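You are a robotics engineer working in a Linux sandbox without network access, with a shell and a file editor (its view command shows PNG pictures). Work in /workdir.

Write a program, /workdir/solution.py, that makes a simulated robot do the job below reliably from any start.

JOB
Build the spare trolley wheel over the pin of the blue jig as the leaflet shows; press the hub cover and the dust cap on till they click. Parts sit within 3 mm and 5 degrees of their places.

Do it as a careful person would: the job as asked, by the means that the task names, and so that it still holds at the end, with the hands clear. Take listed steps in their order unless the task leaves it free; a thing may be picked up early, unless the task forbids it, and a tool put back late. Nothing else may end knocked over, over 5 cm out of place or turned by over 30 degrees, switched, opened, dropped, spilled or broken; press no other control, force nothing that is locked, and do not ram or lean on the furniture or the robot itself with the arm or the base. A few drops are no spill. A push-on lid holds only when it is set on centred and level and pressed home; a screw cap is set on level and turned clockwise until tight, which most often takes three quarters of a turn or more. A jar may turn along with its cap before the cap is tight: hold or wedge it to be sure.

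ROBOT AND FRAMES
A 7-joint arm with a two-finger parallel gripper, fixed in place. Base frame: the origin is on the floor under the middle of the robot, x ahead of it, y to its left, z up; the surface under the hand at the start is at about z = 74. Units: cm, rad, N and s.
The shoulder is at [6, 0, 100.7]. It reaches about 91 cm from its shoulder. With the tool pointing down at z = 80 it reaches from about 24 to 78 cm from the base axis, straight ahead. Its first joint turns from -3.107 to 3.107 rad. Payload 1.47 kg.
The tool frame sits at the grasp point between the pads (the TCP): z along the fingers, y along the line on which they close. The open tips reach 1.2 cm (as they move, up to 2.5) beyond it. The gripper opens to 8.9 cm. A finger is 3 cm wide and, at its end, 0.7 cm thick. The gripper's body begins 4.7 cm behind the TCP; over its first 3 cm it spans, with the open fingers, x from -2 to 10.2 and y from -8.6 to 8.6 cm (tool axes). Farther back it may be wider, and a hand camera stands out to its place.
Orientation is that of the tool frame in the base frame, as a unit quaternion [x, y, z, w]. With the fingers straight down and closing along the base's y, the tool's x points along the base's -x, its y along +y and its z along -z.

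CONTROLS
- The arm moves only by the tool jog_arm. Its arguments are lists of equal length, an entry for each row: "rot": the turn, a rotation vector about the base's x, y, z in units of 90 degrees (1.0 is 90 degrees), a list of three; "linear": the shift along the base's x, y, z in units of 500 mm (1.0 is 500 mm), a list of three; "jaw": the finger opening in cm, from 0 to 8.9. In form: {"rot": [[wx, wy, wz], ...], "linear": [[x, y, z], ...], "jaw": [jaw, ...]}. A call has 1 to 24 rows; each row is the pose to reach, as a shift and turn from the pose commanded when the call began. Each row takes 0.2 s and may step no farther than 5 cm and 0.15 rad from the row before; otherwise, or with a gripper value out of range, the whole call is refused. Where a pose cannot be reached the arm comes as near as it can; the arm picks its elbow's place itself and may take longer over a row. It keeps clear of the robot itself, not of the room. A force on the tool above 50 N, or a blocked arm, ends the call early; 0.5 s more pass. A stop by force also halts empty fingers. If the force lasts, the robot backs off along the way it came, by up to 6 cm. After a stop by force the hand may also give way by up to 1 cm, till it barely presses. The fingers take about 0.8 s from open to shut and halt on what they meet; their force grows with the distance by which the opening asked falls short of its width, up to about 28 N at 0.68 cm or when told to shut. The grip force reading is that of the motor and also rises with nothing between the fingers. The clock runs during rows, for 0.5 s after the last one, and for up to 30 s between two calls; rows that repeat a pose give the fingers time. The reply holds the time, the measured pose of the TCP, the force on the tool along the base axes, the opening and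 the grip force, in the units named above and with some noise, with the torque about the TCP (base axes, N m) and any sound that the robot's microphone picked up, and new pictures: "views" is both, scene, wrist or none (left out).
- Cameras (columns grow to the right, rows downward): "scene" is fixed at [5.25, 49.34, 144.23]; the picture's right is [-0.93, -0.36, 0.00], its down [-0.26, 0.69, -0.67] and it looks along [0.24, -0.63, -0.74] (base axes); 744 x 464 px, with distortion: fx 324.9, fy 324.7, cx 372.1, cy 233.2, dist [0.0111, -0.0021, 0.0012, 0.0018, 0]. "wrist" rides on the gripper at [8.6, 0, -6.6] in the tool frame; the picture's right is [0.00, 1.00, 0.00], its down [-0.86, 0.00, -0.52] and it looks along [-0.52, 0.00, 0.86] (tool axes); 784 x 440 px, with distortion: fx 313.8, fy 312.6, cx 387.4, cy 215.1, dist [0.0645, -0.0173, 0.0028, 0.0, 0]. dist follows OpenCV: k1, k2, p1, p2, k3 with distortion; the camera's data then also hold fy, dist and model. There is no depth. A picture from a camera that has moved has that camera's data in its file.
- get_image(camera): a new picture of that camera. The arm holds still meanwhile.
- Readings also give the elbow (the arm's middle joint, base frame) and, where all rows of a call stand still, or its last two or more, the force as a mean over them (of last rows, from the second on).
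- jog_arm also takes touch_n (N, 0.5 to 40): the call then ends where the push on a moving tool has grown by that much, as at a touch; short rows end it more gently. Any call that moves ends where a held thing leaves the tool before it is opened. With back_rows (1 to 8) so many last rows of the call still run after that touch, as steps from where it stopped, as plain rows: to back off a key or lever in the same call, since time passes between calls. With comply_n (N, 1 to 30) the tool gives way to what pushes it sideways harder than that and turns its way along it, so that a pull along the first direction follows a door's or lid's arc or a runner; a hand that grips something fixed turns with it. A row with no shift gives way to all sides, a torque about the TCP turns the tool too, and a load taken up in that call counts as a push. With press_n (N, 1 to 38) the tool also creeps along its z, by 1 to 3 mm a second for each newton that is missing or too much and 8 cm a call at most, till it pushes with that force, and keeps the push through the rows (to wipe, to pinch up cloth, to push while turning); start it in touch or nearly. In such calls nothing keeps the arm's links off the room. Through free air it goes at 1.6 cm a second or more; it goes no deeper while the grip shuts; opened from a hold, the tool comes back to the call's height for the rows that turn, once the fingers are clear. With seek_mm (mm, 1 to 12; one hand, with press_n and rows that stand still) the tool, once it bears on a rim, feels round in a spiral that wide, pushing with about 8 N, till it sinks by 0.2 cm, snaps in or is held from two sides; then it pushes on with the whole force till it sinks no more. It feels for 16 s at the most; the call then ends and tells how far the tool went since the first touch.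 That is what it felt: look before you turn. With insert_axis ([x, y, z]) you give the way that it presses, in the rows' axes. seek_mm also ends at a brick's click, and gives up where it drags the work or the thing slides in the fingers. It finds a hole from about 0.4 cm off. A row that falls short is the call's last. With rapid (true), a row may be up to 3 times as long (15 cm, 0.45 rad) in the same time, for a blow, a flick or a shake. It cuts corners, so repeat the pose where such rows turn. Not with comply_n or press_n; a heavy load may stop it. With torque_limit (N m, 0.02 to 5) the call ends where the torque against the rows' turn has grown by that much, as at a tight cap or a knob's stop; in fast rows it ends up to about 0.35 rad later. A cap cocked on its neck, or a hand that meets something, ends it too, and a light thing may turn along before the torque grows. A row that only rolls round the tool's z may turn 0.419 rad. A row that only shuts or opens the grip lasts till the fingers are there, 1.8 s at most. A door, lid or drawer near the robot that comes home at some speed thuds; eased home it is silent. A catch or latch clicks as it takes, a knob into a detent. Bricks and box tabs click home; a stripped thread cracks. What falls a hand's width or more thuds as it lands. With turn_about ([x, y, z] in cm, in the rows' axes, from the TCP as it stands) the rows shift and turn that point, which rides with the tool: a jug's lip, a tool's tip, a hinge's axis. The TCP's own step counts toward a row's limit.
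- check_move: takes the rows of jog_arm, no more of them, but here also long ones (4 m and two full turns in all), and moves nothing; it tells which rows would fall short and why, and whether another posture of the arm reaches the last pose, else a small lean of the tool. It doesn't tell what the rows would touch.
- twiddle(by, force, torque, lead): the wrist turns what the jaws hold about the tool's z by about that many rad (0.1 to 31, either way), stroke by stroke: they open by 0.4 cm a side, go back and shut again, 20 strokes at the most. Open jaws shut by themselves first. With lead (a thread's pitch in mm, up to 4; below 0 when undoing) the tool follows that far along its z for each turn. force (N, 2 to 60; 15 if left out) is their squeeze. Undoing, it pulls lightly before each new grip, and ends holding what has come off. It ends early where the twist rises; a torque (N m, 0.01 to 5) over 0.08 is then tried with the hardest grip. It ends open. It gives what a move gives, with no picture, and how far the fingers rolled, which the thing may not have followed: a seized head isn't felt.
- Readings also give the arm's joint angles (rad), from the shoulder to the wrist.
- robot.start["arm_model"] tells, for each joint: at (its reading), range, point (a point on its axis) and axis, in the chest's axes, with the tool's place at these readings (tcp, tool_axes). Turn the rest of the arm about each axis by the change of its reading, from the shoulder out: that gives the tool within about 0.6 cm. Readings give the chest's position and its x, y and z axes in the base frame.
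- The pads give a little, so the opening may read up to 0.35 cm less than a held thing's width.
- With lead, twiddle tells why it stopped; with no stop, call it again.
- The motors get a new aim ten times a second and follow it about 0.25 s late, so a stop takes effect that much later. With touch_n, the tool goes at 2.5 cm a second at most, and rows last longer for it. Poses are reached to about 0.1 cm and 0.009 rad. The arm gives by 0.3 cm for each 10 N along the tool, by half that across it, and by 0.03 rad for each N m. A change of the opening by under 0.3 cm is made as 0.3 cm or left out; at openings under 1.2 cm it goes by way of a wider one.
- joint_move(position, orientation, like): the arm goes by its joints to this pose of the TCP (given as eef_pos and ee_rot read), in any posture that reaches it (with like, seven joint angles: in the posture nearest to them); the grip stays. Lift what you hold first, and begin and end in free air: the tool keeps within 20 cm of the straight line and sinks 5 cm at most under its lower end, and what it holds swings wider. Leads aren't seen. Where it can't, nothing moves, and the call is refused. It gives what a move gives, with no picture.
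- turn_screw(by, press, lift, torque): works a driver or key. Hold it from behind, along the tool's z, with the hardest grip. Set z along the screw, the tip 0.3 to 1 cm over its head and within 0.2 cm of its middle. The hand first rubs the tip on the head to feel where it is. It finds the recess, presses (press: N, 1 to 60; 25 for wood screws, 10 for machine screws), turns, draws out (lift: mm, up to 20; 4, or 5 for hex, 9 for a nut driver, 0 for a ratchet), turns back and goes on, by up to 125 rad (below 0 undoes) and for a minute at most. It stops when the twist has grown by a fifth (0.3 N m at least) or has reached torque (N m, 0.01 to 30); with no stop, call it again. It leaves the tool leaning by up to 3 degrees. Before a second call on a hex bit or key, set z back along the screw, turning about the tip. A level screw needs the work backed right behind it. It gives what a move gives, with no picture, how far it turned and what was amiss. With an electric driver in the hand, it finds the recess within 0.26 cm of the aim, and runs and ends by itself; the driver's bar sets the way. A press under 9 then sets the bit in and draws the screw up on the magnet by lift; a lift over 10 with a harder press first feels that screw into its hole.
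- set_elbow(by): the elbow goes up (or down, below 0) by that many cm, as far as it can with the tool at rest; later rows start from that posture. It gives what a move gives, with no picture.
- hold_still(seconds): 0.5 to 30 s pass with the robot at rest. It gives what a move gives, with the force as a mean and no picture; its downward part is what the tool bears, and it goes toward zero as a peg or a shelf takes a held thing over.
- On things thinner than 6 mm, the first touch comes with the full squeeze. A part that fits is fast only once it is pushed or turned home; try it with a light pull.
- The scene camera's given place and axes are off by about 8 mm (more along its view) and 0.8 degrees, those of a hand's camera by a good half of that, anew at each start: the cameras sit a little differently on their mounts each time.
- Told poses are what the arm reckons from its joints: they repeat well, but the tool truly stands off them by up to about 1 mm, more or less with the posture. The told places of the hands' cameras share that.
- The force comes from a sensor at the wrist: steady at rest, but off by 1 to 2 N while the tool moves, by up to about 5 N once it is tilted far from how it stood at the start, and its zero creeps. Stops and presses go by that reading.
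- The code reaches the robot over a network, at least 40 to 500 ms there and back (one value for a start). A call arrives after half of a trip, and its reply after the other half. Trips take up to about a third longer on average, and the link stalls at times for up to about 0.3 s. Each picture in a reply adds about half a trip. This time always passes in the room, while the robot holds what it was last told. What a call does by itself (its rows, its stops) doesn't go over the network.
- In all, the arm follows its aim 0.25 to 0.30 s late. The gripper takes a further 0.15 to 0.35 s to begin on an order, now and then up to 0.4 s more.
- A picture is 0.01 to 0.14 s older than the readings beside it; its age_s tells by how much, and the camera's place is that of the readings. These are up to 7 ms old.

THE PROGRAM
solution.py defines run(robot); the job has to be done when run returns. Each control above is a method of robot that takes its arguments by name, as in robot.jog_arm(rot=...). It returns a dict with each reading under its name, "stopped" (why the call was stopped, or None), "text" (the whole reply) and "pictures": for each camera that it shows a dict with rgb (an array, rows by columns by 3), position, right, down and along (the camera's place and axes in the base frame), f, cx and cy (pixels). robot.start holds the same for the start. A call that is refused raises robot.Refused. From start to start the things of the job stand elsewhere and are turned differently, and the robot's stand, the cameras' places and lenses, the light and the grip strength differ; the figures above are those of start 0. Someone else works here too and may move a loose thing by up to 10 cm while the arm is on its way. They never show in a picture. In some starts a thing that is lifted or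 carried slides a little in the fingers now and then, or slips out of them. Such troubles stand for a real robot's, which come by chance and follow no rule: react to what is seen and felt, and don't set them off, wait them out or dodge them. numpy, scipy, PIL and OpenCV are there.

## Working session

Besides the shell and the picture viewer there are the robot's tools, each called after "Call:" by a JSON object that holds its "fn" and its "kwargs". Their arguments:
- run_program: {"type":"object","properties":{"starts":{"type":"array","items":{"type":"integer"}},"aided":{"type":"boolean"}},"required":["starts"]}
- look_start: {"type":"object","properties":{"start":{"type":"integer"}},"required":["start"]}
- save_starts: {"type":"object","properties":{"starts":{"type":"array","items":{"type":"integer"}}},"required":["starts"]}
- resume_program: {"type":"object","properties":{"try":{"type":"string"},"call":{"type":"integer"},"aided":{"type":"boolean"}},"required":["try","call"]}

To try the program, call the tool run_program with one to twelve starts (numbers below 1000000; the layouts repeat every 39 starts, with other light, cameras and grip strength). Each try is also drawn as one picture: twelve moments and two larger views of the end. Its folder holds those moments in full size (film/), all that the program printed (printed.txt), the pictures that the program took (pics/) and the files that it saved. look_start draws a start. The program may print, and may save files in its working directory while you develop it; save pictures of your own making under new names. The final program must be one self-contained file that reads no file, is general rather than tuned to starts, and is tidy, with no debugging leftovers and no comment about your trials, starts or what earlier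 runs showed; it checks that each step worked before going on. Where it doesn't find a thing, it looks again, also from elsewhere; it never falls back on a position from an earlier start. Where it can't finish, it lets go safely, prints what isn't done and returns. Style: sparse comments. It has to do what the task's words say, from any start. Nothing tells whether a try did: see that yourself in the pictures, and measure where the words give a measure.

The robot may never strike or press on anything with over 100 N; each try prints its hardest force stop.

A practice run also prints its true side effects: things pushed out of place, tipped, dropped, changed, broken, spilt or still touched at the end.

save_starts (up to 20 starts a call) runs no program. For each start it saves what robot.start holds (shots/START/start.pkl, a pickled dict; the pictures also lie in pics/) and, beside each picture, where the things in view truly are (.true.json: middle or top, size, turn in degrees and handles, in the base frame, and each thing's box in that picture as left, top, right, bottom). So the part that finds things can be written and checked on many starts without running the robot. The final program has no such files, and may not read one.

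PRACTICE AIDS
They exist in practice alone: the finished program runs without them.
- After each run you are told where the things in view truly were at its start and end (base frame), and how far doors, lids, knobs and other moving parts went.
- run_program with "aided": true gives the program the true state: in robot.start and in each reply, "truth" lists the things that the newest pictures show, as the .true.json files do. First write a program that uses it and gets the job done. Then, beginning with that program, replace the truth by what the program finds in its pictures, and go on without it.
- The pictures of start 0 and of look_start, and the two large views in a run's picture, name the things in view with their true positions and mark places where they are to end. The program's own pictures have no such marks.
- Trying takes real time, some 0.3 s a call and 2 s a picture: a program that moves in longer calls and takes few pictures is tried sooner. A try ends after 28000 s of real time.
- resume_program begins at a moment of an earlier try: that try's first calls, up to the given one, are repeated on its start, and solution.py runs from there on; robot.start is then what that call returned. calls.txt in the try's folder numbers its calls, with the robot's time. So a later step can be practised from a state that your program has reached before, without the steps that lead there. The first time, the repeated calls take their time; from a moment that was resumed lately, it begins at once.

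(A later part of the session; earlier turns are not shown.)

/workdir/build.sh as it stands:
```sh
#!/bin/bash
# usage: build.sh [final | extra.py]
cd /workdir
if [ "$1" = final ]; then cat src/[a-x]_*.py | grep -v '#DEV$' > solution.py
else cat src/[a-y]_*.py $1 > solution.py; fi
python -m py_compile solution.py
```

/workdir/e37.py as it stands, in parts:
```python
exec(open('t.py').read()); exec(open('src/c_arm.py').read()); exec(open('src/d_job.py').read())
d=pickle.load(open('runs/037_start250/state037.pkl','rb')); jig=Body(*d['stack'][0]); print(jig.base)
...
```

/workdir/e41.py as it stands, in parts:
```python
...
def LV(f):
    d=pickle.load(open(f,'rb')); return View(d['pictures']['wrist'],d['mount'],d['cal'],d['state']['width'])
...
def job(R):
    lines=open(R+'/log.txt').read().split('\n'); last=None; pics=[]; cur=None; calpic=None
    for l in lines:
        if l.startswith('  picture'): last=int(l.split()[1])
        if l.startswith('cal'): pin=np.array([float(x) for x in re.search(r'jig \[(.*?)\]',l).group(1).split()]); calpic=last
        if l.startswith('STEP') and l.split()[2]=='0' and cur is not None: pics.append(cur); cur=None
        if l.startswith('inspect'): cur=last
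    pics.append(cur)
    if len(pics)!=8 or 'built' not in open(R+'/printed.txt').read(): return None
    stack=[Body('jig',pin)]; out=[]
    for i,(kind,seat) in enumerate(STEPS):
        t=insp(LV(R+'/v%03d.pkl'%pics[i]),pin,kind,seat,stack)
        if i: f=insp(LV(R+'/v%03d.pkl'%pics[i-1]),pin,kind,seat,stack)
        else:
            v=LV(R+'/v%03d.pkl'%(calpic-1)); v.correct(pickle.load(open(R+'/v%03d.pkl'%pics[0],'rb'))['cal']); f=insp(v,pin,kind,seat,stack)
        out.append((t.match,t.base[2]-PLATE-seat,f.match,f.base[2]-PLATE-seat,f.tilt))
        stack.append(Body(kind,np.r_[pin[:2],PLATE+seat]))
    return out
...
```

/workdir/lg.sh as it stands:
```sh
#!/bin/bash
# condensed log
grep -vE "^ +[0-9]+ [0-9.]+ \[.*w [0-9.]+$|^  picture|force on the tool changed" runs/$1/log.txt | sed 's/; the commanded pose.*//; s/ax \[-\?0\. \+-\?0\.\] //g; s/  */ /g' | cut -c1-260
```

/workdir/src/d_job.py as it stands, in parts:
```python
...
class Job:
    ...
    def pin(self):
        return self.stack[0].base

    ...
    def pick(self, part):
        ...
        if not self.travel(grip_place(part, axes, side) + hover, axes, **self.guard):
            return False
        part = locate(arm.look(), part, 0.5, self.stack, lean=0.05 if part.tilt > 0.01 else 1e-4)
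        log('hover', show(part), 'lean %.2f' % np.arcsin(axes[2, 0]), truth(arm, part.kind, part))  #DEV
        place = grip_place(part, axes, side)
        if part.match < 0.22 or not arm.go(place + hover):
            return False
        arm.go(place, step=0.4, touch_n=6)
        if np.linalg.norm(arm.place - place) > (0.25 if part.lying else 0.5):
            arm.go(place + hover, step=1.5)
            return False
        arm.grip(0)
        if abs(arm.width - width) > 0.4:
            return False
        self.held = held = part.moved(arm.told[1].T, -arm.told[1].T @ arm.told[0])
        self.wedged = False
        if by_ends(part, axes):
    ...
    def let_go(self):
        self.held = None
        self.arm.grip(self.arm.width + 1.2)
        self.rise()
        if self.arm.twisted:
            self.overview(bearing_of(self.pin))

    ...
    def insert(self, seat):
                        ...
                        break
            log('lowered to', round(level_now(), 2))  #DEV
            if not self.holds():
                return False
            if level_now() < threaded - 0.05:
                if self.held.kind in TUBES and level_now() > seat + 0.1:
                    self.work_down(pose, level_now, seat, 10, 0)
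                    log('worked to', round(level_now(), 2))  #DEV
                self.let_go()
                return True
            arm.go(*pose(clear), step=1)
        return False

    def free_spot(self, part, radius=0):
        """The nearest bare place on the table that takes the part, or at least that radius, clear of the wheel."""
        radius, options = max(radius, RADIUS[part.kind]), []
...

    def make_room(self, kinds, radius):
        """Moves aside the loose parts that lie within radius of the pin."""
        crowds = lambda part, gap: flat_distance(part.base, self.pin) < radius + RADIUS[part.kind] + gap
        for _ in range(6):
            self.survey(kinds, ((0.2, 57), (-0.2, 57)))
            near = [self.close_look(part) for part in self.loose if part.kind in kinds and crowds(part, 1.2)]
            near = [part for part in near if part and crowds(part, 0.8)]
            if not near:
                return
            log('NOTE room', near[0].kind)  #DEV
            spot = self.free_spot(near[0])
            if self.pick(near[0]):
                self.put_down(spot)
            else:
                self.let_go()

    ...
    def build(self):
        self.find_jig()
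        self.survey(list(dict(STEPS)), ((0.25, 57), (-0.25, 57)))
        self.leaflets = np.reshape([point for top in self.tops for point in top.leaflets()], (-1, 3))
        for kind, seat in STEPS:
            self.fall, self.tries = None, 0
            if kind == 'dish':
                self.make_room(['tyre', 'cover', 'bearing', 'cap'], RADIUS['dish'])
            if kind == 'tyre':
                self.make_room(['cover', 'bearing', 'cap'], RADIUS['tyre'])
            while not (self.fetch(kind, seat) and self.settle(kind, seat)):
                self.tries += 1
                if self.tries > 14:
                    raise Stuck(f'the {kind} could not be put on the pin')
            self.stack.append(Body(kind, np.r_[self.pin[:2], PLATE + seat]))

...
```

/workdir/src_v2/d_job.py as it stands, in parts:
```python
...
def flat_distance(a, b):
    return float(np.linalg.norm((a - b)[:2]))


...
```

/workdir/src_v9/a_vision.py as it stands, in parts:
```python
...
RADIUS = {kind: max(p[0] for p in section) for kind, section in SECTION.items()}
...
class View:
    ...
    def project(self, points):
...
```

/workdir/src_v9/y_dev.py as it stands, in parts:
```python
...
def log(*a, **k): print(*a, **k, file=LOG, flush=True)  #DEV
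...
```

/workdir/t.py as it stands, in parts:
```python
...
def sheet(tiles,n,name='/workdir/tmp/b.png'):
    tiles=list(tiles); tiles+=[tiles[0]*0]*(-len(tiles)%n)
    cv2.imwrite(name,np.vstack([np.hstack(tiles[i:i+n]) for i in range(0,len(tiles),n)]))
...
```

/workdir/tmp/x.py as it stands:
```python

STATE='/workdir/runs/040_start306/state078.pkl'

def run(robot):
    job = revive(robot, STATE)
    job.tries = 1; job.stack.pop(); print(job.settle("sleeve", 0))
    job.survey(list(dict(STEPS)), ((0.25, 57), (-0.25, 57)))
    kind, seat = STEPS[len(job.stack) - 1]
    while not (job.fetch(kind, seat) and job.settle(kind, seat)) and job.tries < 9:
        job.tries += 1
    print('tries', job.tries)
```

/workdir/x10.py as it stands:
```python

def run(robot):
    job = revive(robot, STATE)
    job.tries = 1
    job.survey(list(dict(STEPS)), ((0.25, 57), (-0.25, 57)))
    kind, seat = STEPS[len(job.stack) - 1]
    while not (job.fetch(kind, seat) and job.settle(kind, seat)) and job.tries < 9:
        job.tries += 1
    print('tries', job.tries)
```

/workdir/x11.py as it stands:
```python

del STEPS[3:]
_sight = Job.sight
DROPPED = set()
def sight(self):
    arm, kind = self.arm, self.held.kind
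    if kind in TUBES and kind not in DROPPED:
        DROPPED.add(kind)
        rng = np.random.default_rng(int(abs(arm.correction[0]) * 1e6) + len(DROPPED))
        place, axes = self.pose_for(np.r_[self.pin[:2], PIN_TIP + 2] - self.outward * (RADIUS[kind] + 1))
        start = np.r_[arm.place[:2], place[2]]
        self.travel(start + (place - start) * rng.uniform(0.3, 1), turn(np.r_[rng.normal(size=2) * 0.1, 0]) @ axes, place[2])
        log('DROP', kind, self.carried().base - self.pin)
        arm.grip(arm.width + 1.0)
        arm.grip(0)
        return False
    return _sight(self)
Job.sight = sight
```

```bash
cd /workdir && grep -A9 -E "^hover" runs/043_start306/log.txt | cut -c1-200 | grep -v "^loose"; cat > e43.py <<'EOF'
from e41 import *
R=sys.argv[1]; P=np.array(eval(sys.argv[2])); k=float(sys.argv[3])
lines=open(R+'/log.txt').read().split('\n'); idx=[]
for l in lines:
    if l.startswith('  picture'): last=int(l.split()[1])
    if l.startswith(sys.argv[4]): idx.append(last)
tiles=[]
for i in idx:
    v=LV(R+'/v%03d.pkl'%i)
    px=v.project(P)
    A=np.array([[k,0,240-k*px[0]],[0,k,240-k*px[1]]]); im=cv2.warpAffine((255*(v.rgb[:,:,::-1]/255.)**.6).astype(np.uint8),A,(480,480),flags=cv2.INTER_CUBIC)
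    cv2.putText(im,str(i),(5,20),0,.6,(0,255,0)); tiles.append(im)
sheet(tiles[:6],2 if len(tiles)<5 else 3)
EOF
python e43.py runs/043_start306 [65.6,19,74.6] 1.6 hover
```

```text
hover sleeve [67.84 17.98 74.59] ax [-52.1  23.8] m 0.70 lean -0.35 ('TRUE', ([65.6, 19.0, 74.6], 90, 65.0))
    98 195.6 [66.99 18.44 82.05] F [ 0.  -0.3  0.2] w 2.76
    99 198.9 [67.05 18.46 78.6 ] F [-0.1 -0.9  1.4] w 2.76 stopped in row 12: the force on the tool changed by as much as was asked; the commanded pose now lies on the row's line, as far along as the 
    100 200.6 [66.89 18.3  82.1 ] F [ 0.1 -0.4  0.4] w 2.76
    101 202.2 [66.92 18.29 82.02] F [-0.04 -0.48  0.41] w 3.96
    102 204.1 [66.9  18.34 85.96] F [-0.1 -0.3  0.4] w 3.96
STEP sleeve 2
    103 205.3 [66.88 18.35 86.94] F [ 0.1 -0.6  0.1] w 3.96
    104 208.4 [ 54.93  -0.75 104.95] F [ 0.1 -0.1  0.8] w 3.96
  picture 10
--
hover sleeve [67.9  17.95 74.58] ax [-52.2  23.6] m 0.66 lean 0.00 ('TRUE', ([65.6, 19.0, 74.6], 90, 65.0))
    115 242.5 [65.48 18.96 81.43] F [ 0.  -0.5  0.6] w 6.68
    116 246.2 [65.5  18.91 77.13] F [-0.8 -0.8  1.6] w 6.68 stopped in row 13: the force on the tool changed by as much as was asked; the commanded pose now lies on the row's line, as far along as the
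    117 247.7 [65.6  18.98 81.39] F [-0.3 -0.4  0.7] w 6.68
    118 249.5 [65.61 19.   81.45] F [-0.06 -0.61  0.52] w 7.88
    119 251.2 [65.62 18.99 85.97] F [ 0.  -0.6  0.4] w 7.88
STEP sleeve 4
    120 252.4 [65.58 18.98 87.04] F [-0.1 -0.5  0.4] w 7.88
    121 255.6 [ 54.99  -0.63 104.92] F [-0.1 -0.6  0.5] w 7.88
  picture 15
--
hover sleeve [67.88 17.92 74.58] ax [-51.8  24.4] m 0.69 lean 0.00 ('TRUE', ([65.6, 19.0, 74.6], 90, 65.0))
    145 332.0 [65.56 19.   81.44] F [ 0.2 -0.7  0. ] w 6.68
    146 335.8 [65.62 18.99 77.13] F [ 0.  -0.7  1. ] w 6.72 stopped in row 13: the force on the tool changed by as much as was asked; the commanded pose now lies on the row's line, as far along as the
    147 337.3 [65.52 18.98 81.4 ] F [ 0.4 -0.5  0.2] w 6.68
    148 338.9 [65.54 19.   81.41] F [ 0.32 -0.4   0.11] w 7.88
    149 340.7 [65.54 18.99 85.99] F [ 0.  -0.4  0. ] w 7.88
STEP sleeve 8
    150 341.8 [65.52 18.96 86.94] F [ 0.4 -0.6  0.1] w 7.88
    151 345.0 [ 54.9   -0.65 104.86] F [ 0.2 -0.6 -0.2] w 7.88
  picture 25
--
hover sleeve [67.82 17.96 74.59] ax [-52.2  23.7] m 0.66 lean -0.35 ('TRUE', ([65.6, 19.0, 74.6], 90, 65.0))
    162 379.6 [66.95 18.32 82.03] F [ 0.1 -0.6  0.3] w 2.81
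    163 382.9 [67.03 18.38 78.59] F [-0.2 -0.7  2.2] w 2.81 stopped in row 12: the force on the tool changed by as much as was asked; the commanded pose now lies on the row's line, as far along as the
    164 384.4 [66.84 18.3  81.94] F [ 0.2 -0.8 -0.2] w 2.81
    165 386.0 [66.86 18.31 81.96] F [ 0.18 -0.65  0.13] w 4.0
    166 387.6 [66.85 18.36 86.03] F [ 0.  -0.4  0.1] w 4.0
```

View /workdir/tmp/b.png

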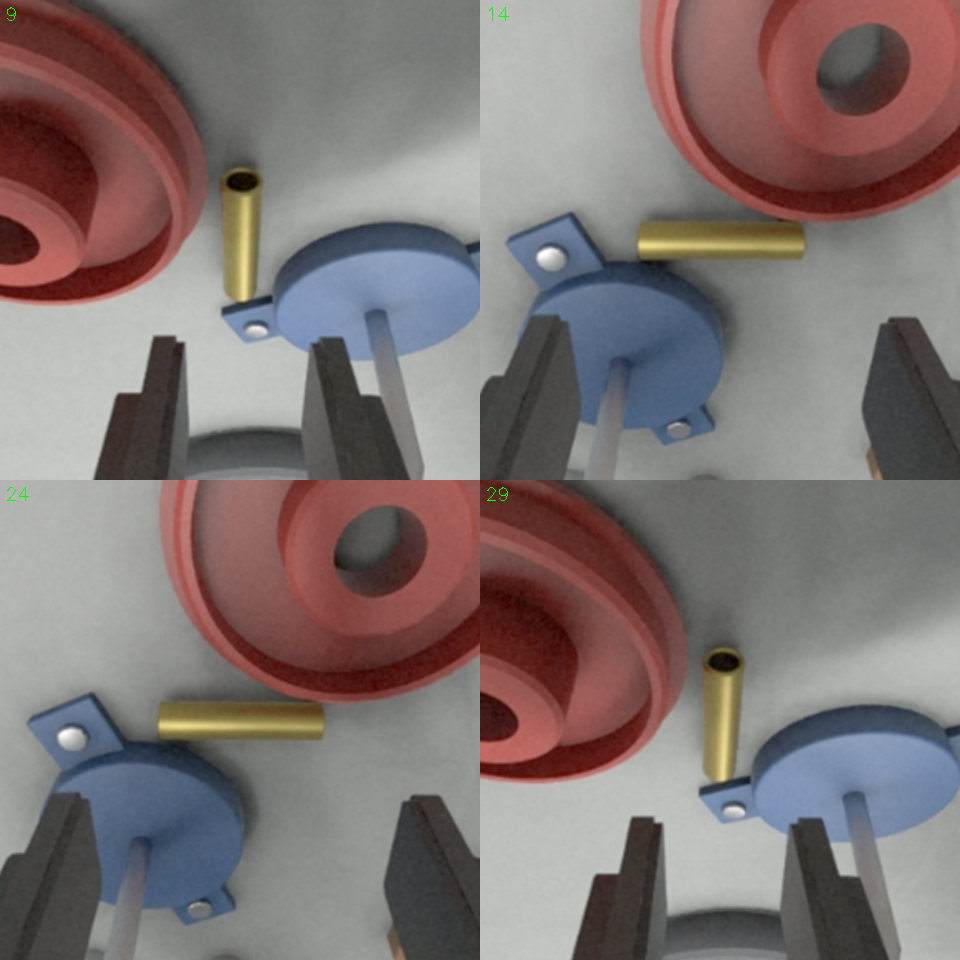

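```bash
cd /workdir && python - <<'EOF'
p='src/d_job.py'; s=open(p).read()
s=s.replace('''    def make_room(self, kinds, radius):
        """Moves aside the loose parts that lie within radius of the pin."""
        crowds = lambda part, gap: flat_distance(part.base, self.pin) < radius + RADIUS[part.kind] + gap
''','''    def make_room(self, kinds, point, radius):
        """Moves aside the loose parts that lie within radius of the point."""
        crowds = lambda part, gap: flat_distance(part.base, point) < radius + RADIUS[part.kind] + gap
''')
s=s.replace("'cap'], RADIUS['dish'])","'cap'], self.pin, RADIUS['dish'])").replace("'cap'], RADIUS['tyre'])","'cap'], self.pin, RADIUS['tyre'])")
s=s.replace('''        else:
            self.let_go()
        return False

    def settle''','''        else:
            self.let_go()
            if part.lying and not self.wedged:
                self.make_room(['dish', 'tyre', 'cover', 'cap'], part.middle, 2)
        return False

    def settle''')
s=s.replace('''(0.25 if part.lying else 0.5):''','''(0.25 if self.wedged else 0.8 if part.lying else 0.5):''')
open(p,'w').write(s)
EOF
grep -c "" runs/043_start306/log.txt; ls runs/043_start306/state*; for k in sleeve spacer bearing dish tyre cover cap; do echo -n "$k "; cat runs/03[0-7]_*/log.txt | grep -E "^STEP|^NOTE SLIP|^DROP" | grep -B1 "^NOTE SLIP" | grep -c "STEP $k"; done; ls -d runs/03[0-7]_* | wc -l
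(echo; echo "STATE='/workdir/runs/040_start306/state078.pkl'"; sed 's/job.tries = 1/job.tries = 1; job.stack.pop()/' x10.py) > tmp/x.py && ./build.sh tmp/x.py
```

```text
122
runs/043_start306/state090.pkl
runs/043_start306/state102.pkl
runs/043_start306/state119.pkl
runs/043_start306/state133.pkl
runs/043_start306/state149.pkl
sleeve 4
spacer 0
bearing 1
dish 2
tyre 0
cover 0
cap 1
46
```

Call:
{"fn": "resume_program", "kwargs": {"try": "040_start306", "call": 78, "aided": true}}

```text
start 306: the program ran to its end; ended at 385 s after 88 calls; force stops 0; side effects: none; picture: runs/044_start306/film.png
truly, at the start (base frame, cm): axle sleeve middle [70.1, 6.6, 77.7], turned -121.0 degrees; ball bearing middle [53.5, 9.2, 74.5], turned -141.0 degrees; spacer tube middle [59.5, 6.5, 75.3], turned 7.0 degrees; hub dish middle [70.6, 23.2, 75.5], turned -6.0 degrees; wheel tyre middle [43.7, 27.6, 75.2], turned -103.0 degrees; ball bearing middle [45.1, 10.9, 74.5], turned -147.0 degrees; hub cover middle [43.4, -3.3, 75.3], turned 30.0 degrees; dust cap middle [63.6, -1.8, 74.6], turned 113.0 degrees; ink carton middle [36.0, -15.6, 74.9], turned -86.0 degrees; cable carton middle [49.5, -15.8, 74.8], turned -93.0 degrees; peg block middle [70.1, 6.6, 75.3], turned -121.0 degrees
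truly, at the end (base frame, cm): axle sleeve middle [60.5, 16.1, 77.7], turned 113.0 degrees; ball bearing middle [53.5, 9.2, 74.5], turned -141.0 degrees; spacer tube middle [59.5, 6.5, 75.3], turned 7.0 degrees; hub dish middle [62.5, 30.5, 75.5], turned -9.0 degrees; wheel tyre middle [43.7, 27.6, 75.2], turned -103.0 degrees; ball bearing middle [45.1, 10.9, 74.5], turned -147.0 degrees; hub cover middle [43.4, -3.3, 75.3], turned 30.0 degrees; dust cap middle [63.6, -1.8, 74.6], turned 113.0 degrees; peg block middle [70.1, 6.6, 75.3], turned -121.0 degrees; wheel leaflet middle [90.0, 16.8, 87.3], turned -91.0 degrees; retaining ring middle [60.2, 48.0, 74.6], turned 90.0 degrees; thumb nut middle [67.2, 48.2, 74.8], turned 90.0 degrees; retaining ring middle [53.0, 48.3, 74.6], turned 90.0 degrees; cable carton middle [49.5, -15.8, 74.8], turned -93.0 degrees; thumb nut middle [74.0, 47.8, 74.8], turned 90.0 degrees; retaining ring middle [59.8, 55.3, 74.6], turned 90.0 degrees
truly, parts that move: flat brown box left lid wing turns from 90 (shut) to 0 (open) degrees: 0 at the start, 0 to 0 on the way, 0 at the end; flat brown box left back ear turns from 90 (shut) to 0 (open) degrees: 0 at the start, 0 to 0 on the way, 0 at the end; flat brown box left side turns from 90 (shut) to 0 (open) degrees: 0 at the start, 0 to 0 on the way, 0 at the end; flat brown box left front ear turns from 90 (shut) to 0 (open) degrees: -0 at the start, -0 to -0 on the way, -0 at the end
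tries 5
```

```bash
cd /workdir && ./lg.sh 044_start306 | grep -v ' Q ' | cut -c1-170 | head -50
```

```text
loose cap [63. -2.] 0.81; tyre [44. 28.] 0.79; bearing [45. 11.] 0.78; bearing [54. 9.] 0.78; dish [71. 23.] 0.75; spacer [60. 7.] 0.74; cover [44. -3.] 0.51; sleeve [68.
STEP sleeve 1
close 0.27 sleeve [61.21 8.56 74. ] ax [ 0. -0.] m 0.23
close 0.27 sleeve [67.83 17.94 74.59] ax [-52. 24.] m 0.58
fallen sleeve [67.87 17.89 74.59] ax [-51.8 24.5] m 0.68 [65.58 18.98 74.59] 90 ('TRUE', ([65.6, 19.0, 74.6], 90, 65.0))
hover sleeve [67.8 17.96 74.59] ax [-52.2 23.5] m 0.71 lean -0.35 ('TRUE', ([65.6, 19.0, 74.6], 90, 65.0))
STEP sleeve 2
loose cap [63. -2.] 0.81; tyre [44. 28.] 0.79; bearing [45. 11.] 0.78; bearing [54. 9.] 0.78; dish [71. 23.] 0.75; spacer [60. 7.] 0.74; cover [44. -3.] 0.51; spacer [ 54
close 0.27 sleeve [60.8 9.26 74. ] m 0.23
close 0.26 sleeve [67.85 17.98 74.6 ] ax [-52.2 23.6] m 0.68
fallen sleeve [67.86 17.99 74.6 ] ax [-52.2 23.5] m 0.62 [65.54 19.03 74.6 ] 90 ('TRUE', ([65.6, 19.0, 74.6], 90, 65.0))
hover sleeve [67.9 17.97 74.59] ax [-52.3 23.4] m 0.79 lean 0.00 ('TRUE', ([65.6, 19.0, 74.6], 90, 65.0))
loose bearing [45. 11.] 0.78; bearing [54. 9.] 0.78; spacer [60. 7.] 0.74; spacer [ 54. -14.] 0.28; bearing [67. 48.] 0.27; spacer [72. 53.] 0.26; spacer [88. 11.] 0.21; 
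close 0.54 dish [70.61 23.45 73.97] m 0.73
close 0.23 dish [70.61 23.45 73.98] m 0.73
NOTE room dish
spot [11.25 62.42 30.42]
hover dish [70.61 23.41 73.97] m 0.71 lean 0.10 ('TRUE', ([70.6, 23.4, 75.5], 0, -9.0))
loose bearing [45. 11.] 0.78; bearing [54. 9.] 0.78; spacer [60. 7.] 0.74; spacer [ 54. -14.] 0.28; bearing [67. 48.] 0.27; spacer [72. 53.] 0.26; spacer [88. 11.] 0.21; 
STEP sleeve 4
loose bearing [45. 11.] 0.78; bearing [54. 9.] 0.78; spacer [60. 7.] 0.74; spacer [ 54. -14.] 0.28; bearing [67. 48.] 0.27; spacer [72. 53.] 0.26; spacer [88. 11.] 0.21; 
close 0.24 sleeve [61.29 7.5 74. ] m 0.20
close 0.45 sleeve [69.09 17.39 74.6 ] ax [-52. 24.1] m 0.74
fallen sleeve [69.09 17.39 74.6 ] ax [-52.1 23.9] m 0.73 [66.78 18.44 74.6 ] 90 ('TRUE', ([66.7, 18.5, 74.6], 90, 65.0))
hover sleeve [68.98 17.44 74.59] ax [-52.1 23.8] m 0.61 lean -0.25 ('TRUE', ([66.7, 18.5, 74.6], 90, 65.0))
sight sleeve [58.91 15.62 82.97] ax [ 0.1 -0.2] m 0.00 | sleeve [58.96 15.57 82.97] ax [-0.1 0.1] m 0.83 [58.95 15.57 85.51] ('TRUE', ([58.9, 15.6, 85.5], 0, 113.0))
lowered to -0.0
inspect sleeve [60.47 16.02 75.22] ax [-0.1 -0.3] m 0.73 level 0.02 unc 0.07 ('TRUE', ([60.5, 16.1, 77.7], 0, 113.0))
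```

```bash
cd /workdir && sed -i 's/^del STEPS\[3:\]/_room = Job.make_room\ndef make_room(self, kinds, point, radius):\n    if len(self.stack) > 3: raise Stuck("end of test")\n    return _room(self, kinds, point, radius)\nJob.make_room = make_room/' x11.py && ./build.sh x11.py
```

```text
(no output)
```

Call:
{"fn": "run_program", "kwargs": {"starts": [310,311,312,313,314,315,316,317], "aided": true}}

```text
start 310: the program ran to its end; ended at 241 s after 148 calls; force stops 0; side effects: none; picture: runs/045_start310/film.png
truly, at the start (base frame, cm): axle sleeve middle [56.5, 11.2, 77.7], turned -125.0 degrees; ball bearing middle [37.7, 26.4, 74.5], turned -173.0 degrees; spacer tube middle [63.5, 9.7, 75.3], turned -159.0 degrees; hub dish middle [63.0, 36.5, 75.5], turned -157.0 degrees; wheel tyre middle [38.9, 43.9, 75.2], turned -5.0 degrees; ball bearing middle [62.9, 23.4, 74.5], turned -61.0 degrees; hub cover middle [37.4, 14.2, 75.3], turned 152.0 degrees; dust cap middle [62.1, 3.0, 74.6], turned 167.0 degrees; flat brown box left side middle [37.8, -13.8, 74.1], turned to 0.0 degrees (shut 90.0, open 0.0); ink carton middle [31.0, -5.6, 74.9], turned -86.0 degrees; cable carton middle [44.5, -5.8, 74.8], turned -93.0 degrees; flat brown box left front ear middle [28.6, -13.8, 74.1], turned to -0.0 degrees (shut 90.0, open 0.0); flat brown box left back ear middle [47.0, -13.9, 74.1], turned to 0.0 degrees (shut 90.0, open 0.0); flat brown box middle [37.8, -26.0, 74.1], turned -90.0 degrees; flat brown box front wall middle [28.7, -26.0, 74.1], turned to -0.0 degrees (shut 90.0, open 0.0); flat brown box back wall middle [47.0, -26.0, 74.1], turned to -0.0 degrees (shut 90.0, open 0.0)
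truly, at the end (base frame, cm): axle sleeve middle [55.5, 26.0, 77.7], turned -116.0 degrees; ball bearing middle [37.7, 26.4, 74.5], turned -173.0 degrees; spacer tube middle [55.5, 26.0, 77.5], turned 106.0 degrees; hub dish middle [63.0, 36.5, 75.5], turned -157.0 degrees; wheel tyre middle [38.9, 43.9, 75.2], turned -5.0 degrees; ball bearing middle [55.5, 26.1, 75.7], turned -6.0 degrees; hub cover middle [37.4, 14.2, 75.3], turned 152.0 degrees; dust cap middle [62.1, 3.0, 74.6], turned 167.0 degrees; peg block middle [56.5, 11.2, 75.3], turned -125.0 degrees; wheel leaflet middle [85.8, 23.8, 87.3], turned -89.0 degrees; retaining ring middle [48.0, 58.3, 74.6], turned 90.0 degrees; cable carton middle [44.5, -5.8, 74.8], turned -93.0 degrees
truly, parts that move: flat brown box left side turns from 90 (shut) to 0 (open) degrees: 0 at the start, 0 to 0 on the way, 0 at the end; flat brown box left front ear turns from 90 (shut) to 0 (open) degrees: -0 at the start, -0 to -0 on the way, -0 at the end; flat brown box left back ear turns from 90 (shut) to 0 (open) degrees: 0 at the start, 0 to 0 on the way, 0 at the end; flat brown box front wall turns from 90 (shut) to 0 (open) degrees: -0 at the start, -0 to -0 on the way, -0 at the end; flat brown box back wall turns from 90 (shut) to 0 (open) degrees: -0 at the start, -0 to -0 on the way, -0 at the end; flat brown box left lid wing turns from 90 (shut) to 0 (open) degrees: 0 at the start, 0 to 0 on the way, 0 at the end; flat brown box lid turns from 90 (shut) to 0 (open) degrees: -0 at the start, -0 to -0 on the way, -0 at the end; flat brown box lid flap turns from 90 (shut) to 0 (open) degrees: 0 at the start, 0 to 0 on the way, 0 at the end
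Not done: end of test; the dish is not fitted; the tyre is not fitted; the cover is not fitted; the bearing is not fitted; the cap is not fitted

start 311: the program ran to its end; ended at 252 s after 153 calls; force stops 0; side effects: none; picture: runs/045_start311/film.png
truly, at the start (base frame, cm): axle sleeve middle [74.5, 17.1, 77.7], turned -125.0 degrees; ball bearing middle [65.2, 10.6, 74.5], turned 72.0 degrees; spacer tube middle [60.7, -0.8, 75.3], turned 146.0 degrees; hub dish middle [64.4, 33.8, 75.5], turned -11.0 degrees; wheel tyre middle [45.7, 40.4, 75.2], turned 14.0 degrees; ball bearing middle [67.6, -7.5, 74.5], turned -144.0 degrees; hub cover middle [50.3, 2.7, 75.3], turned 167.0 degrees; dust cap middle [52.6, 25.7, 74.6], turned 89.0 degrees; retaining ring middle [53.0, 53.3, 74.6], turned 90.0 degrees; peg block middle [74.5, 17.1, 75.3], turned -125.0 degrees; retaining ring middle [60.2, 53.0, 74.6], turned 90.0 degrees; thumb nut middle [67.2, 53.2, 74.8], turned 90.0 degrees; retaining ring middle [52.5, 60.5, 74.6], turned 90.0 degrees
truly, at the end (base frame, cm): axle sleeve middle [60.5, 21.0, 77.8], turned -47.0 degrees; ball bearing middle [60.5, 21.0, 75.7], turned 111.0 degrees; spacer tube middle [60.6, 21.0, 77.5], turned 163.0 degrees; hub dish middle [64.4, 33.8, 75.5], turned -11.0 degrees; wheel tyre middle [45.7, 40.4, 75.2], turned 14.0 degrees; ball bearing middle [67.6, -7.5, 74.5], turned -144.0 degrees; hub cover middle [50.3, 2.7, 75.3], turned 167.0 degrees; dust cap middle [52.6, 25.7, 74.6], turned 89.0 degrees; peg block middle [74.5, 17.1, 75.3], turned -125.0 degrees; wheel leaflet middle [91.9, 23.1, 87.3], turned -89.0 degrees; retaining ring middle [60.2, 53.0, 74.6], turned 90.0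 degrees; thumb nut middle [67.2, 53.2, 74.8], turned 90.0 degrees; retaining ring middle [53.0, 53.3, 74.6], turned 90.0 degrees; cable carton middle [49.5, -10.8, 74.8], turned -93.0 degrees; thumb nut middle [74.0, 52.8, 74.8], turned 90.0 degrees
truly, parts that move: flat brown box left back ear turns from 90 (shut) to 0 (open) degrees: 0 at the start, 0 to 0 on the way, 0 at the end; flat brown box left lid wing turns from 90 (shut) to 0 (open) degrees: 0 at the start, 0 to 0 on the way, 0 at the end; flat brown box left side turns from 90 (shut) to 0 (open) degrees: 0 at the start, 0 to 0 on the way, 0 at the end; flat brown box lid turns from 90 (shut) to 0 (open) degrees: -0 at the start, -0 to -0 on the way, -0 at the end; flat brown box back wall turns from 90 (shut) to 0 (open) degrees: -0 at the start, -0 to -0 on the way, -0 at the end; flat brown box left front ear turns from 90 (shut) to 0 (open) degrees: -0 at the start, -0 to -0 on the way, -0 at the end
Not done: end of test; the dish is not fitted; the tyre is not fitted; the cover is not fitted; the bearing is not fitted; the cap is not fitted

start 312: the program ran to its end; ended at 327 s after 159 calls; force stops 0; side effects: none; picture: runs/045_start312/film.png
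truly, at the start (base frame, cm): axle sleeve middle [76.4, 20.3, 77.7], turned -87.0 degrees; ball bearing middle [58.7, 31.6, 74.5], turned -143.0 degrees; spacer tube middle [42.4, 3.2, 75.3], turned 119.0 degrees; hub dish middle [74.7, 33.7, 75.5], turned -94.0 degrees; wheel tyre middle [45.8, 29.7, 75.2], turned 98.0 degrees; ball bearing middle [64.7, 29.1, 74.5], turned -161.0 degrees; hub cover middle [45.6, 12.8, 75.3], turned -167.0 degrees; dust cap middle [67.5, 10.7, 74.6], turned 67.0 degrees; retaining ring middle [53.0, 53.3, 74.6], turned 90.0 degrees
truly, at the end (base frame, cm): axle sleeve middle [60.5, 21.0, 77.7], turned -43.0 degrees; ball bearing middle [58.7, 31.6, 74.5], turned -143.0 degrees; spacer tube middle [60.5, 21.0, 77.5], turned -42.0 degrees; hub dish middle [74.7, 33.7, 75.5], turned -94.0 degrees; wheel tyre middle [45.8, 29.7, 75.2], turned 98.0 degrees; ball bearing middle [60.5, 21.0, 75.7], turned -119.0 degrees; hub cover middle [45.6, 12.8, 75.3], turned -167.0 degrees; dust cap middle [67.5, 10.7, 74.6], turned 67.0 degrees; peg block middle [76.4, 20.3, 75.3], turned -87.0 degrees; wheel leaflet middle [91.4, 21.0, 87.3], turned -90.0 degrees; retaining ring middle [60.2, 53.0, 74.6], turned 90.0 degrees; thumb nut middle [67.2, 53.2, 74.8], turned 90.0 degrees; retaining ring middle [53.0, 53.3, 74.6], turned 90.0 degrees; cable carton middle [49.5, -10.8, 74.8], turned -93.0 degrees; thumb nut middle [74.0, 52.8, 74.8], turned 90.0 degrees
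truly, parts that move: flat brown box left back ear turns from 90 (shut) to 0 (open) degrees: 0 at the start, 0 to 0 on the way, 0 at the end; flat brown box left lid wing turns from 90 (shut) to 0 (open) degrees: 0 at the start, 0 to 0 on the way, 0 at the end; flat brown box left side turns from 90 (shut) to 0 (open) degrees: 0 at the start, 0 to 0 on the way, 0 at the end; flat brown box back wall turns from 90 (shut) to 0 (open) degrees: -0 at the start, -0 to -0 on the way, -0 at the end; flat brown box left front ear turns from 90 (shut) to 0 (open) degrees: -0 at the start, -0 to -0 on the way, -0 at the end; flat brown box front wall turns from 90 (shut) to 0 (open) degrees: -0 at the start, -0 to -0 on the way, -0 at the end; flat brown box lid turns from 90 (shut) to 0 (open) degrees: -0 at the start, -0 to -0 on the way, -0 at the end; flat brown box lid flap turns from 90 (shut) to 0 (open) degrees: 0 at the start, 0 to 0 on the way, 0 at the end
Not done: end of test; the dish is not fitted; the tyre is not fitted; the cover is not fitted; the bearing is not fitted; the cap is not fitted

start 313: the program ran to its end; ended at 242 s after 142 calls; force stops 0; side effects: none; picture: runs/045_start313/film.png
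truly, at the start (base frame, cm): axle sleeve middle [66.5, 1.4, 77.7], turned -103.0 degrees; ball bearing middle [71.6, 27.9, 74.5], turned 74.0 degrees; spacer tube middle [73.1, 16.8, 75.3], turned -177.0 degrees; hub dish middle [69.9, 43.1, 75.5], turned -78.0 degrees; wheel tyre middle [49.7, 39.3, 75.2], turned -82.0 degrees; ball bearing middle [65.3, 12.8, 74.5], turned -167.0 degrees; hub cover middle [44.2, 9.6, 75.3], turned 60.0 degrees; dust cap middle [57.2, 13.4, 74.6], turned -173.0 degrees; flat brown box left side middle [42.8, -18.8, 74.1], turned to 0.0 degrees (shut 90.0, open 0.0); flat brown box left front ear middle [33.6, -18.8, 74.1], turned to -0.0 degrees (shut 90.0, open 0.0); ink carton middle [36.0, -10.6, 74.9], turned -86.0 degrees; flat brown box middle [42.8, -31.0, 74.1], turned -90.0 degrees; flat brown box left back ear middle [52.0, -18.9, 74.1], turned to 0.0 degrees (shut 90.0, open 0.0); cable carton middle [49.5, -10.8, 74.8], turned -93.0 degrees; flat brown box front wall middle [33.7, -31.0, 74.1], turned to -0.0 degrees (shut 90.0, open 0.0); flat brown box wall top middle [30.8, -31.0, 74.1], turned to -0.0 degrees (shut 90.0, open 0.0)
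truly, at the end (base frame, cm): axle sleeve middle [60.5, 21.0, 77.7], turned 1.0 degrees; ball bearing middle [60.6, 21.0, 75.7], turned 110.0 degrees; spacer tube middle [60.6, 21.0, 77.5], turned 122.0 degrees; hub dish middle [69.9, 43.1, 75.5], turned -78.0 degrees; wheel tyre middle [49.7, 39.3, 75.2], turned -82.0 degrees; ball bearing middle [65.3, 12.8, 74.5], turned -167.0 degrees; hub cover middle [44.2, 9.6, 75.3], turned 60.0 degrees; dust cap middle [57.2, 13.4, 74.6], turned -173.0 degrees; peg block middle [66.5, 1.4, 75.3], turned -103.0 degrees; wheel leaflet middle [91.4, 21.0, 87.3], turned -90.0 degrees; retaining ring middle [60.2, 53.0, 74.6], turned 90.0 degrees; thumb nut middle [67.2, 53.2, 74.8], turned 90.0 degrees; retaining ring middle [53.0, 53.3, 74.6], turned 90.0 degrees; cable carton middle [49.5, -10.8, 74.8], turned -93.0 degrees; thumb nut middle [74.0, 52.8, 74.8], turned 90.0 degrees
truly, parts that move: flat brown box left side turns from 90 (shut) to 0 (open) degrees: 0 at the start, 0 to 0 on the way, 0 at the end; flat brown box left front ear turns from 90 (shut) to 0 (open) degrees: -0 at the start, -0 to -0 on the way, -0 at the end; flat brown box left back ear turns from 90 (shut) to 0 (open) degrees: 0 at the start, 0 to 0 on the way, 0 at the end; flat brown box front wall turns from 90 (shut) to 0 (open) degrees: -0 at the start, -0 to -0 on the way, -0 at the end; flat brown box wall top turns from 90 (shut) to 0 (open) degrees: -0 at the start, -0 to -0 on the way, -0 at the end; flat brown box left lid wing turns from 90 (shut) to 0 (open) degrees: 0 at the start, 0 to 0 on the way, 0 at the end; flat brown box lid flap turns from 90 (shut) to 0 (open) degrees: 0 at the start, 0 to 0 on the way, 0 at the end
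Not done: end of test; the dish is not fitted; the tyre is not fitted; the cover is not fitted; the bearing is not fitted; the cap is not fitted

start 314: the program ran to its end; ended at 271 s after 151 calls; force stops 0; side effects: none; picture: runs/045_start314/film.png
truly, at the start (base frame, cm): axle sleeve middle [81.0, -7.6, 77.7], turned -107.0 degrees; spacer tube middle [70.8, -2.5, 75.3], turned -50.0 degrees; hub dish middle [70.1, 20.5, 75.5], turned -12.0 degrees; wheel tyre middle [55.2, 24.1, 75.2], turned -176.0 degrees; ball bearing middle [76.6, 1.0, 74.5], turned -26.0 degrees; hub cover middle [56.1, -2.4, 75.3], turned 136.0 degrees; dust cap middle [50.2, 11.8, 74.6], turned 67.0 degrees; ink carton middle [41.0, -25.6, 74.9], turned -86.0 degrees; cable carton middle [54.5, -25.8, 74.8], turned -93.0 degrees; retaining ring middle [58.0, 38.3, 74.6], turned 90.0 degrees; retaining ring middle [65.2, 38.0, 74.6], turned 90.0 degrees
truly, at the end (base frame, cm): axle sleeve middle [65.5, 6.0, 77.8], turned 122.0 degrees; ball bearing middle [83.6, -18.4, 74.5], turned 119.0 degrees; spacer tube middle [65.5, 6.0, 77.5], turned 81.0 degrees; hub dish middle [70.1, 20.5, 75.5], turned -12.0 degrees; wheel tyre middle [55.2, 24.1, 75.2], turned -176.0 degrees; ball bearing middle [65.5, 6.0, 75.7], turned -38.0 degrees; hub cover middle [56.1, -2.4, 75.3], turned 136.0 degrees; dust cap middle [50.2, 11.8, 74.6], turned 67.0 degrees; peg block middle [81.0, -7.6, 75.3], turned -107.0 degrees; wheel leaflet middle [96.3, 7.7, 87.3], turned -90.0 degrees; retaining ring middle [65.2, 38.0, 74.6], turned 90.0 degrees; thumb nut middle [72.2, 38.2, 74.8], turned 90.0 degrees; retaining ring middle [58.0, 38.3, 74.6], turned 90.0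 degrees; cable carton middle [54.5, -25.8, 74.8], turned -93.0 degrees; thumb nut middle [79.0, 37.8, 74.8], turned 90.0 degrees
truly, parts that move: flat brown box left back ear turns from 90 (shut) to 0 (open) degrees: 0 at the start, 0 to 0 on the way, 0 at the end; flat brown box left lid wing turns from 90 (shut) to 0 (open) degrees: 0 at the start, 0 to 0 on the way, 0 at the end; flat brown box left side turns from 90 (shut) to 0 (open) degrees: 0 at the start, 0 to 0 on the way, 0 at the end; flat brown box left front ear turns from 90 (shut) to 0 (open) degrees: -0 at the start, -0 to -0 on the way, -0 at the end; flat brown box lid flap turns from 90 (shut) to 0 (open) degrees: 0 at the start, 0 to 0 on the way, 0 at the end; flat brown box lid turns from 90 (shut) to 0 (open) degrees: -0 at the start, -0 to -0 on the way, -0 at the end
Not done: end of test; the dish is not fitted; the tyre is not fitted; the cover is not fitted; the bearing is not fitted; the cap is not fitted

start 315: the program ran to its end; ended at 290 s after 181 calls; force stops 0; side effects: none; picture: runs/045_start315/film.png
truly, at the start (base frame, cm): axle sleeve middle [75.5, 3.3, 77.7], turned -112.0 degrees; ball bearing middle [59.3, 4.8, 74.5], turned 165.0 degrees; spacer tube middle [49.5, 16.7, 75.3], turned -88.0 degrees; hub dish middle [70.7, 35.5, 75.5], turned -83.0 degrees; wheel tyre middle [52.8, 34.6, 75.2], turned -16.0 degrees; ball bearing middle [63.2, -5.5, 74.5], turned 132.0 degrees; hub cover middle [70.7, 16.1, 75.3], turned -171.0 degrees; dust cap middle [83.5, -6.3, 74.6], turned 132.0 degrees; retaining ring middle [53.0, 48.3, 74.6], turned 90.0 degrees; retaining ring middle [60.2, 48.0, 74.6], turned 90.0 degrees; retaining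 ring middle [52.5, 55.5, 74.6], turned 90.0 degrees; retaining ring middle [59.8, 55.3, 74.6], turned 90.0 degrees; thumb nut middle [67.2, 48.2, 74.8], turned 90.0 degrees; retaining ring middle [67.0, 55.4, 74.6], turned 90.0 degrees
truly, at the end (base frame, cm): axle sleeve middle [60.5, 16.0, 77.7], turned 14.0 degrees; ball bearing middle [66.8, 2.0, 74.5], turned 164.0 degrees; spacer tube middle [44.9, -12.2, 74.9], turned -113.0 degrees; hub dish middle [70.7, 35.5, 75.5], turned -83.0 degrees; wheel tyre middle [52.8, 34.6, 75.2], turned -16.0 degrees; ball bearing middle [60.5, 16.0, 75.7], turned 131.0 degrees; hub cover middle [70.7, 16.1, 75.3], turned -171.0 degrees; dust cap middle [83.5, -6.3, 74.6], turned 132.0 degrees; peg block middle [75.5, 3.3, 75.3], turned -112.0 degrees; wheel leaflet middle [90.8, 22.5, 87.3], turned -90.0 degrees; retaining ring middle [60.2, 48.0, 74.6], turned 90.0 degrees; cable carton middle [49.5, -15.8, 74.8], turned -93.0 degrees; retaining ring middle [53.0, 48.3, 74.6], turned 90.0 degrees; thumb nut middle [67.2, 48.2, 74.8], turned 90.0 degrees; thumb nut middle [74.0, 47.8, 74.8], turned 90.0 degrees
truly, parts that move: flat brown box left back ear turns from 90 (shut) to 0 (open) degrees: 0 at the start, 0 to 0 on the way, 0 at the end; flat brown box left lid wing turns from 90 (shut) to 0 (open) degrees: 0 at the start, 0 to 0 on the way, 0 at the end; flat brown box left side turns from 90 (shut) to 0 (open) degrees: 0 at the start, 0 to 0 on the way, 0 at the end; flat brown box left front ear turns from 90 (shut) to 0 (open) degrees: -0 at the start, -0 to -0 on the way, -0 at the end; flat brown box lid flap turns from 90 (shut) to 0 (open) degrees: 0 at the start, 0 to 0 on the way, 0 at the end;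 flat brown box lid turns from 90 (shut) to 0 (open) degrees: -0 at the start, -0 to -0 on the way, -0 at the end
Not done: row 1 steps farther than a row can; nothing moved; the spacer is not fitted; the dish is not fitted; the tyre is not fitted; the cover is not fitted; the bearing is not fitted; the cap is not fitted

start 316: the program ran to its end; ended at 216 s after 142 calls; force stops 0; side effects: none; picture: runs/045_start316/film.png
truly, at the start (base frame, cm): axle sleeve middle [68.6, 16.4, 77.7], turned -99.0 degrees; ball bearing middle [45.6, 29.4, 74.5], turned -40.0 degrees; spacer tube middle [58.6, 15.0, 75.3], turned 151.0 degrees; hub dish middle [66.7, 39.1, 75.5], turned -98.0 degrees; wheel tyre middle [52.5, 43.5, 75.2], turned -90.0 degrees; ball bearing middle [35.9, 32.8, 74.5], turned 5.0 degrees; hub cover middle [45.2, 8.0, 75.3], turned -29.0 degrees; dust cap middle [69.3, 7.3, 74.6], turned -159.0 degrees; retaining ring middle [48.0, 58.3, 74.6], turned 90.0 degrees
truly, at the end (base frame, cm): axle sleeve middle [55.5, 26.0, 77.7], turned -69.0 degrees; ball bearing middle [45.6, 29.4, 74.5], turned -40.0 degrees; spacer tube middle [55.6, 26.0, 77.5], turned 169.0 degrees; hub dish middle [66.7, 39.1, 75.5], turned -98.0 degrees; wheel tyre middle [52.5, 43.5, 75.2], turned -90.0 degrees; ball bearing middle [55.5, 26.0, 75.7], turned -16.0 degrees; hub cover middle [45.2, 8.0, 75.3], turned -29.0 degrees; dust cap middle [69.3, 7.3, 74.6], turned -159.0 degrees; peg block middle [68.6, 16.4, 75.3], turned -100.0 degrees; wheel leaflet middle [86.9, 29.0, 87.3], turned -89.0 degrees; retaining ring middle [55.2, 58.0, 74.6], turned 90.0 degrees; thumb nut middle [62.2, 58.2, 74.8], turned 90.0 degrees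; retaining ring middle [48.0, 58.3, 74.6], turned 90.0 degrees; cable carton middle [44.5, -5.8, 74.8], turned -93.0 degrees; thumb nut middle [69.0, 57.8, 74.8], turned 90.0 degrees
truly, parts that move: flat brown box left lid wing turns from 90 (shut) to 0 (open) degrees: 0 at the start, 0 to 0 on the way, 0 at the end; flat brown box left back ear turns from 90 (shut) to 0 (open) degrees: 0 at the start, 0 to 0 on the way, 0 at the end; flat brown box left side turns from 90 (shut) to 0 (open) degrees: 0 at the start, 0 to 0 on the way, 0 at the end; flat brown box lid turns from 90 (shut) to 0 (open) degrees: -0 at the start, -0 to -0 on the way, -0 at the end; flat brown box lid flap turns from 90 (shut) to 0 (open) degrees: 0 at the start, 0 to 0 on the way, 0 at the end
Not done: end of test; the dish is not fitted; the tyre is not fitted; the cover is not fitted; the bearing is not fitted; the cap is not fitted

start 317: the program ran to its end; ended at 456 s after 240 calls; force stops 0; side effects: none; picture: runs/045_start317/film.png
truly, at the start (base frame, cm): axle sleeve middle [71.7, -4.8, 77.7], turned -93.0 degrees; ball bearing middle [73.1, 9.4, 74.5], turned 54.0 degrees; spacer tube middle [46.3, -1.8, 75.3], turned -114.0 degrees; hub dish middle [61.8, 26.5, 75.5], turned -156.0 degrees; wheel tyre middle [35.3, 15.8, 75.2], turned 29.0 degrees; ball bearing middle [65.2, 10.7, 74.5], turned 125.0 degrees; hub cover middle [56.4, -7.5, 75.3], turned 105.0 degrees; dust cap middle [62.3, -19.1, 74.6], turned -143.0 degrees
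truly, at the end (base frame, cm): axle sleeve middle [55.5, 6.0, 77.8], turned -15.0 degrees; ball bearing middle [73.1, 9.4, 74.5], turned 54.0 degrees; spacer tube middle [55.5, 6.0, 77.5], turned -177.0 degrees; hub dish middle [61.8, 26.5, 75.5], turned -156.0 degrees; wheel tyre middle [35.3, 15.8, 75.2], turned 29.0 degrees; ball bearing middle [55.5, 6.1, 75.7], turned -162.0 degrees; hub cover middle [56.4, -7.5, 75.3], turned 105.0 degrees; dust cap middle [62.3, -19.1, 74.6], turned -143.0 degrees; peg block middle [71.7, -4.8, 75.3], turned -93.0 degrees; wheel leaflet middle [86.9, 2.5, 87.3], turned -90.0 degrees; retaining ring middle [55.2, 38.0, 74.6], turned 90.0 degrees; thumb nut middle [62.2, 38.2, 74.8], turned 90.0 degrees; retaining ring middle [48.0, 38.3, 74.6], turned 90.0 degrees; cable carton middle [44.5, -25.8, 74.8], turned -93.0 degrees; thumb nut middle [69.0, 37.8, 74.8], turned 90.0 degrees
truly, parts that move: flat brown box left back ear turns from 90 (shut) to 0 (open) degrees: 0 at the start, 0 to 0 on the way, 0 at the end; flat brown box left lid wing turns from 90 (shut) to 0 (open) degrees: 0 at the start, 0 to 0 on the way, 0 at the end; flat brown box left side turns from 90 (shut) to 0 (open) degrees: 0 at the start, 0 to 0 on the way, 0 at the end; flat brown box left front ear turns from 90 (shut) to 0 (open) degrees: -0 at the start, -0 to -0 on the way, -0 at the end; flat brown box lid flap turns from 90 (shut) to 0 (open) degrees: 0 at the start, 0 to 0 on the way, 0 at the end
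Not done: end of test; the dish is not fitted; the tyre is not fitted; the cover is not fitted; the bearing is not fitted; the cap is not fitted
```

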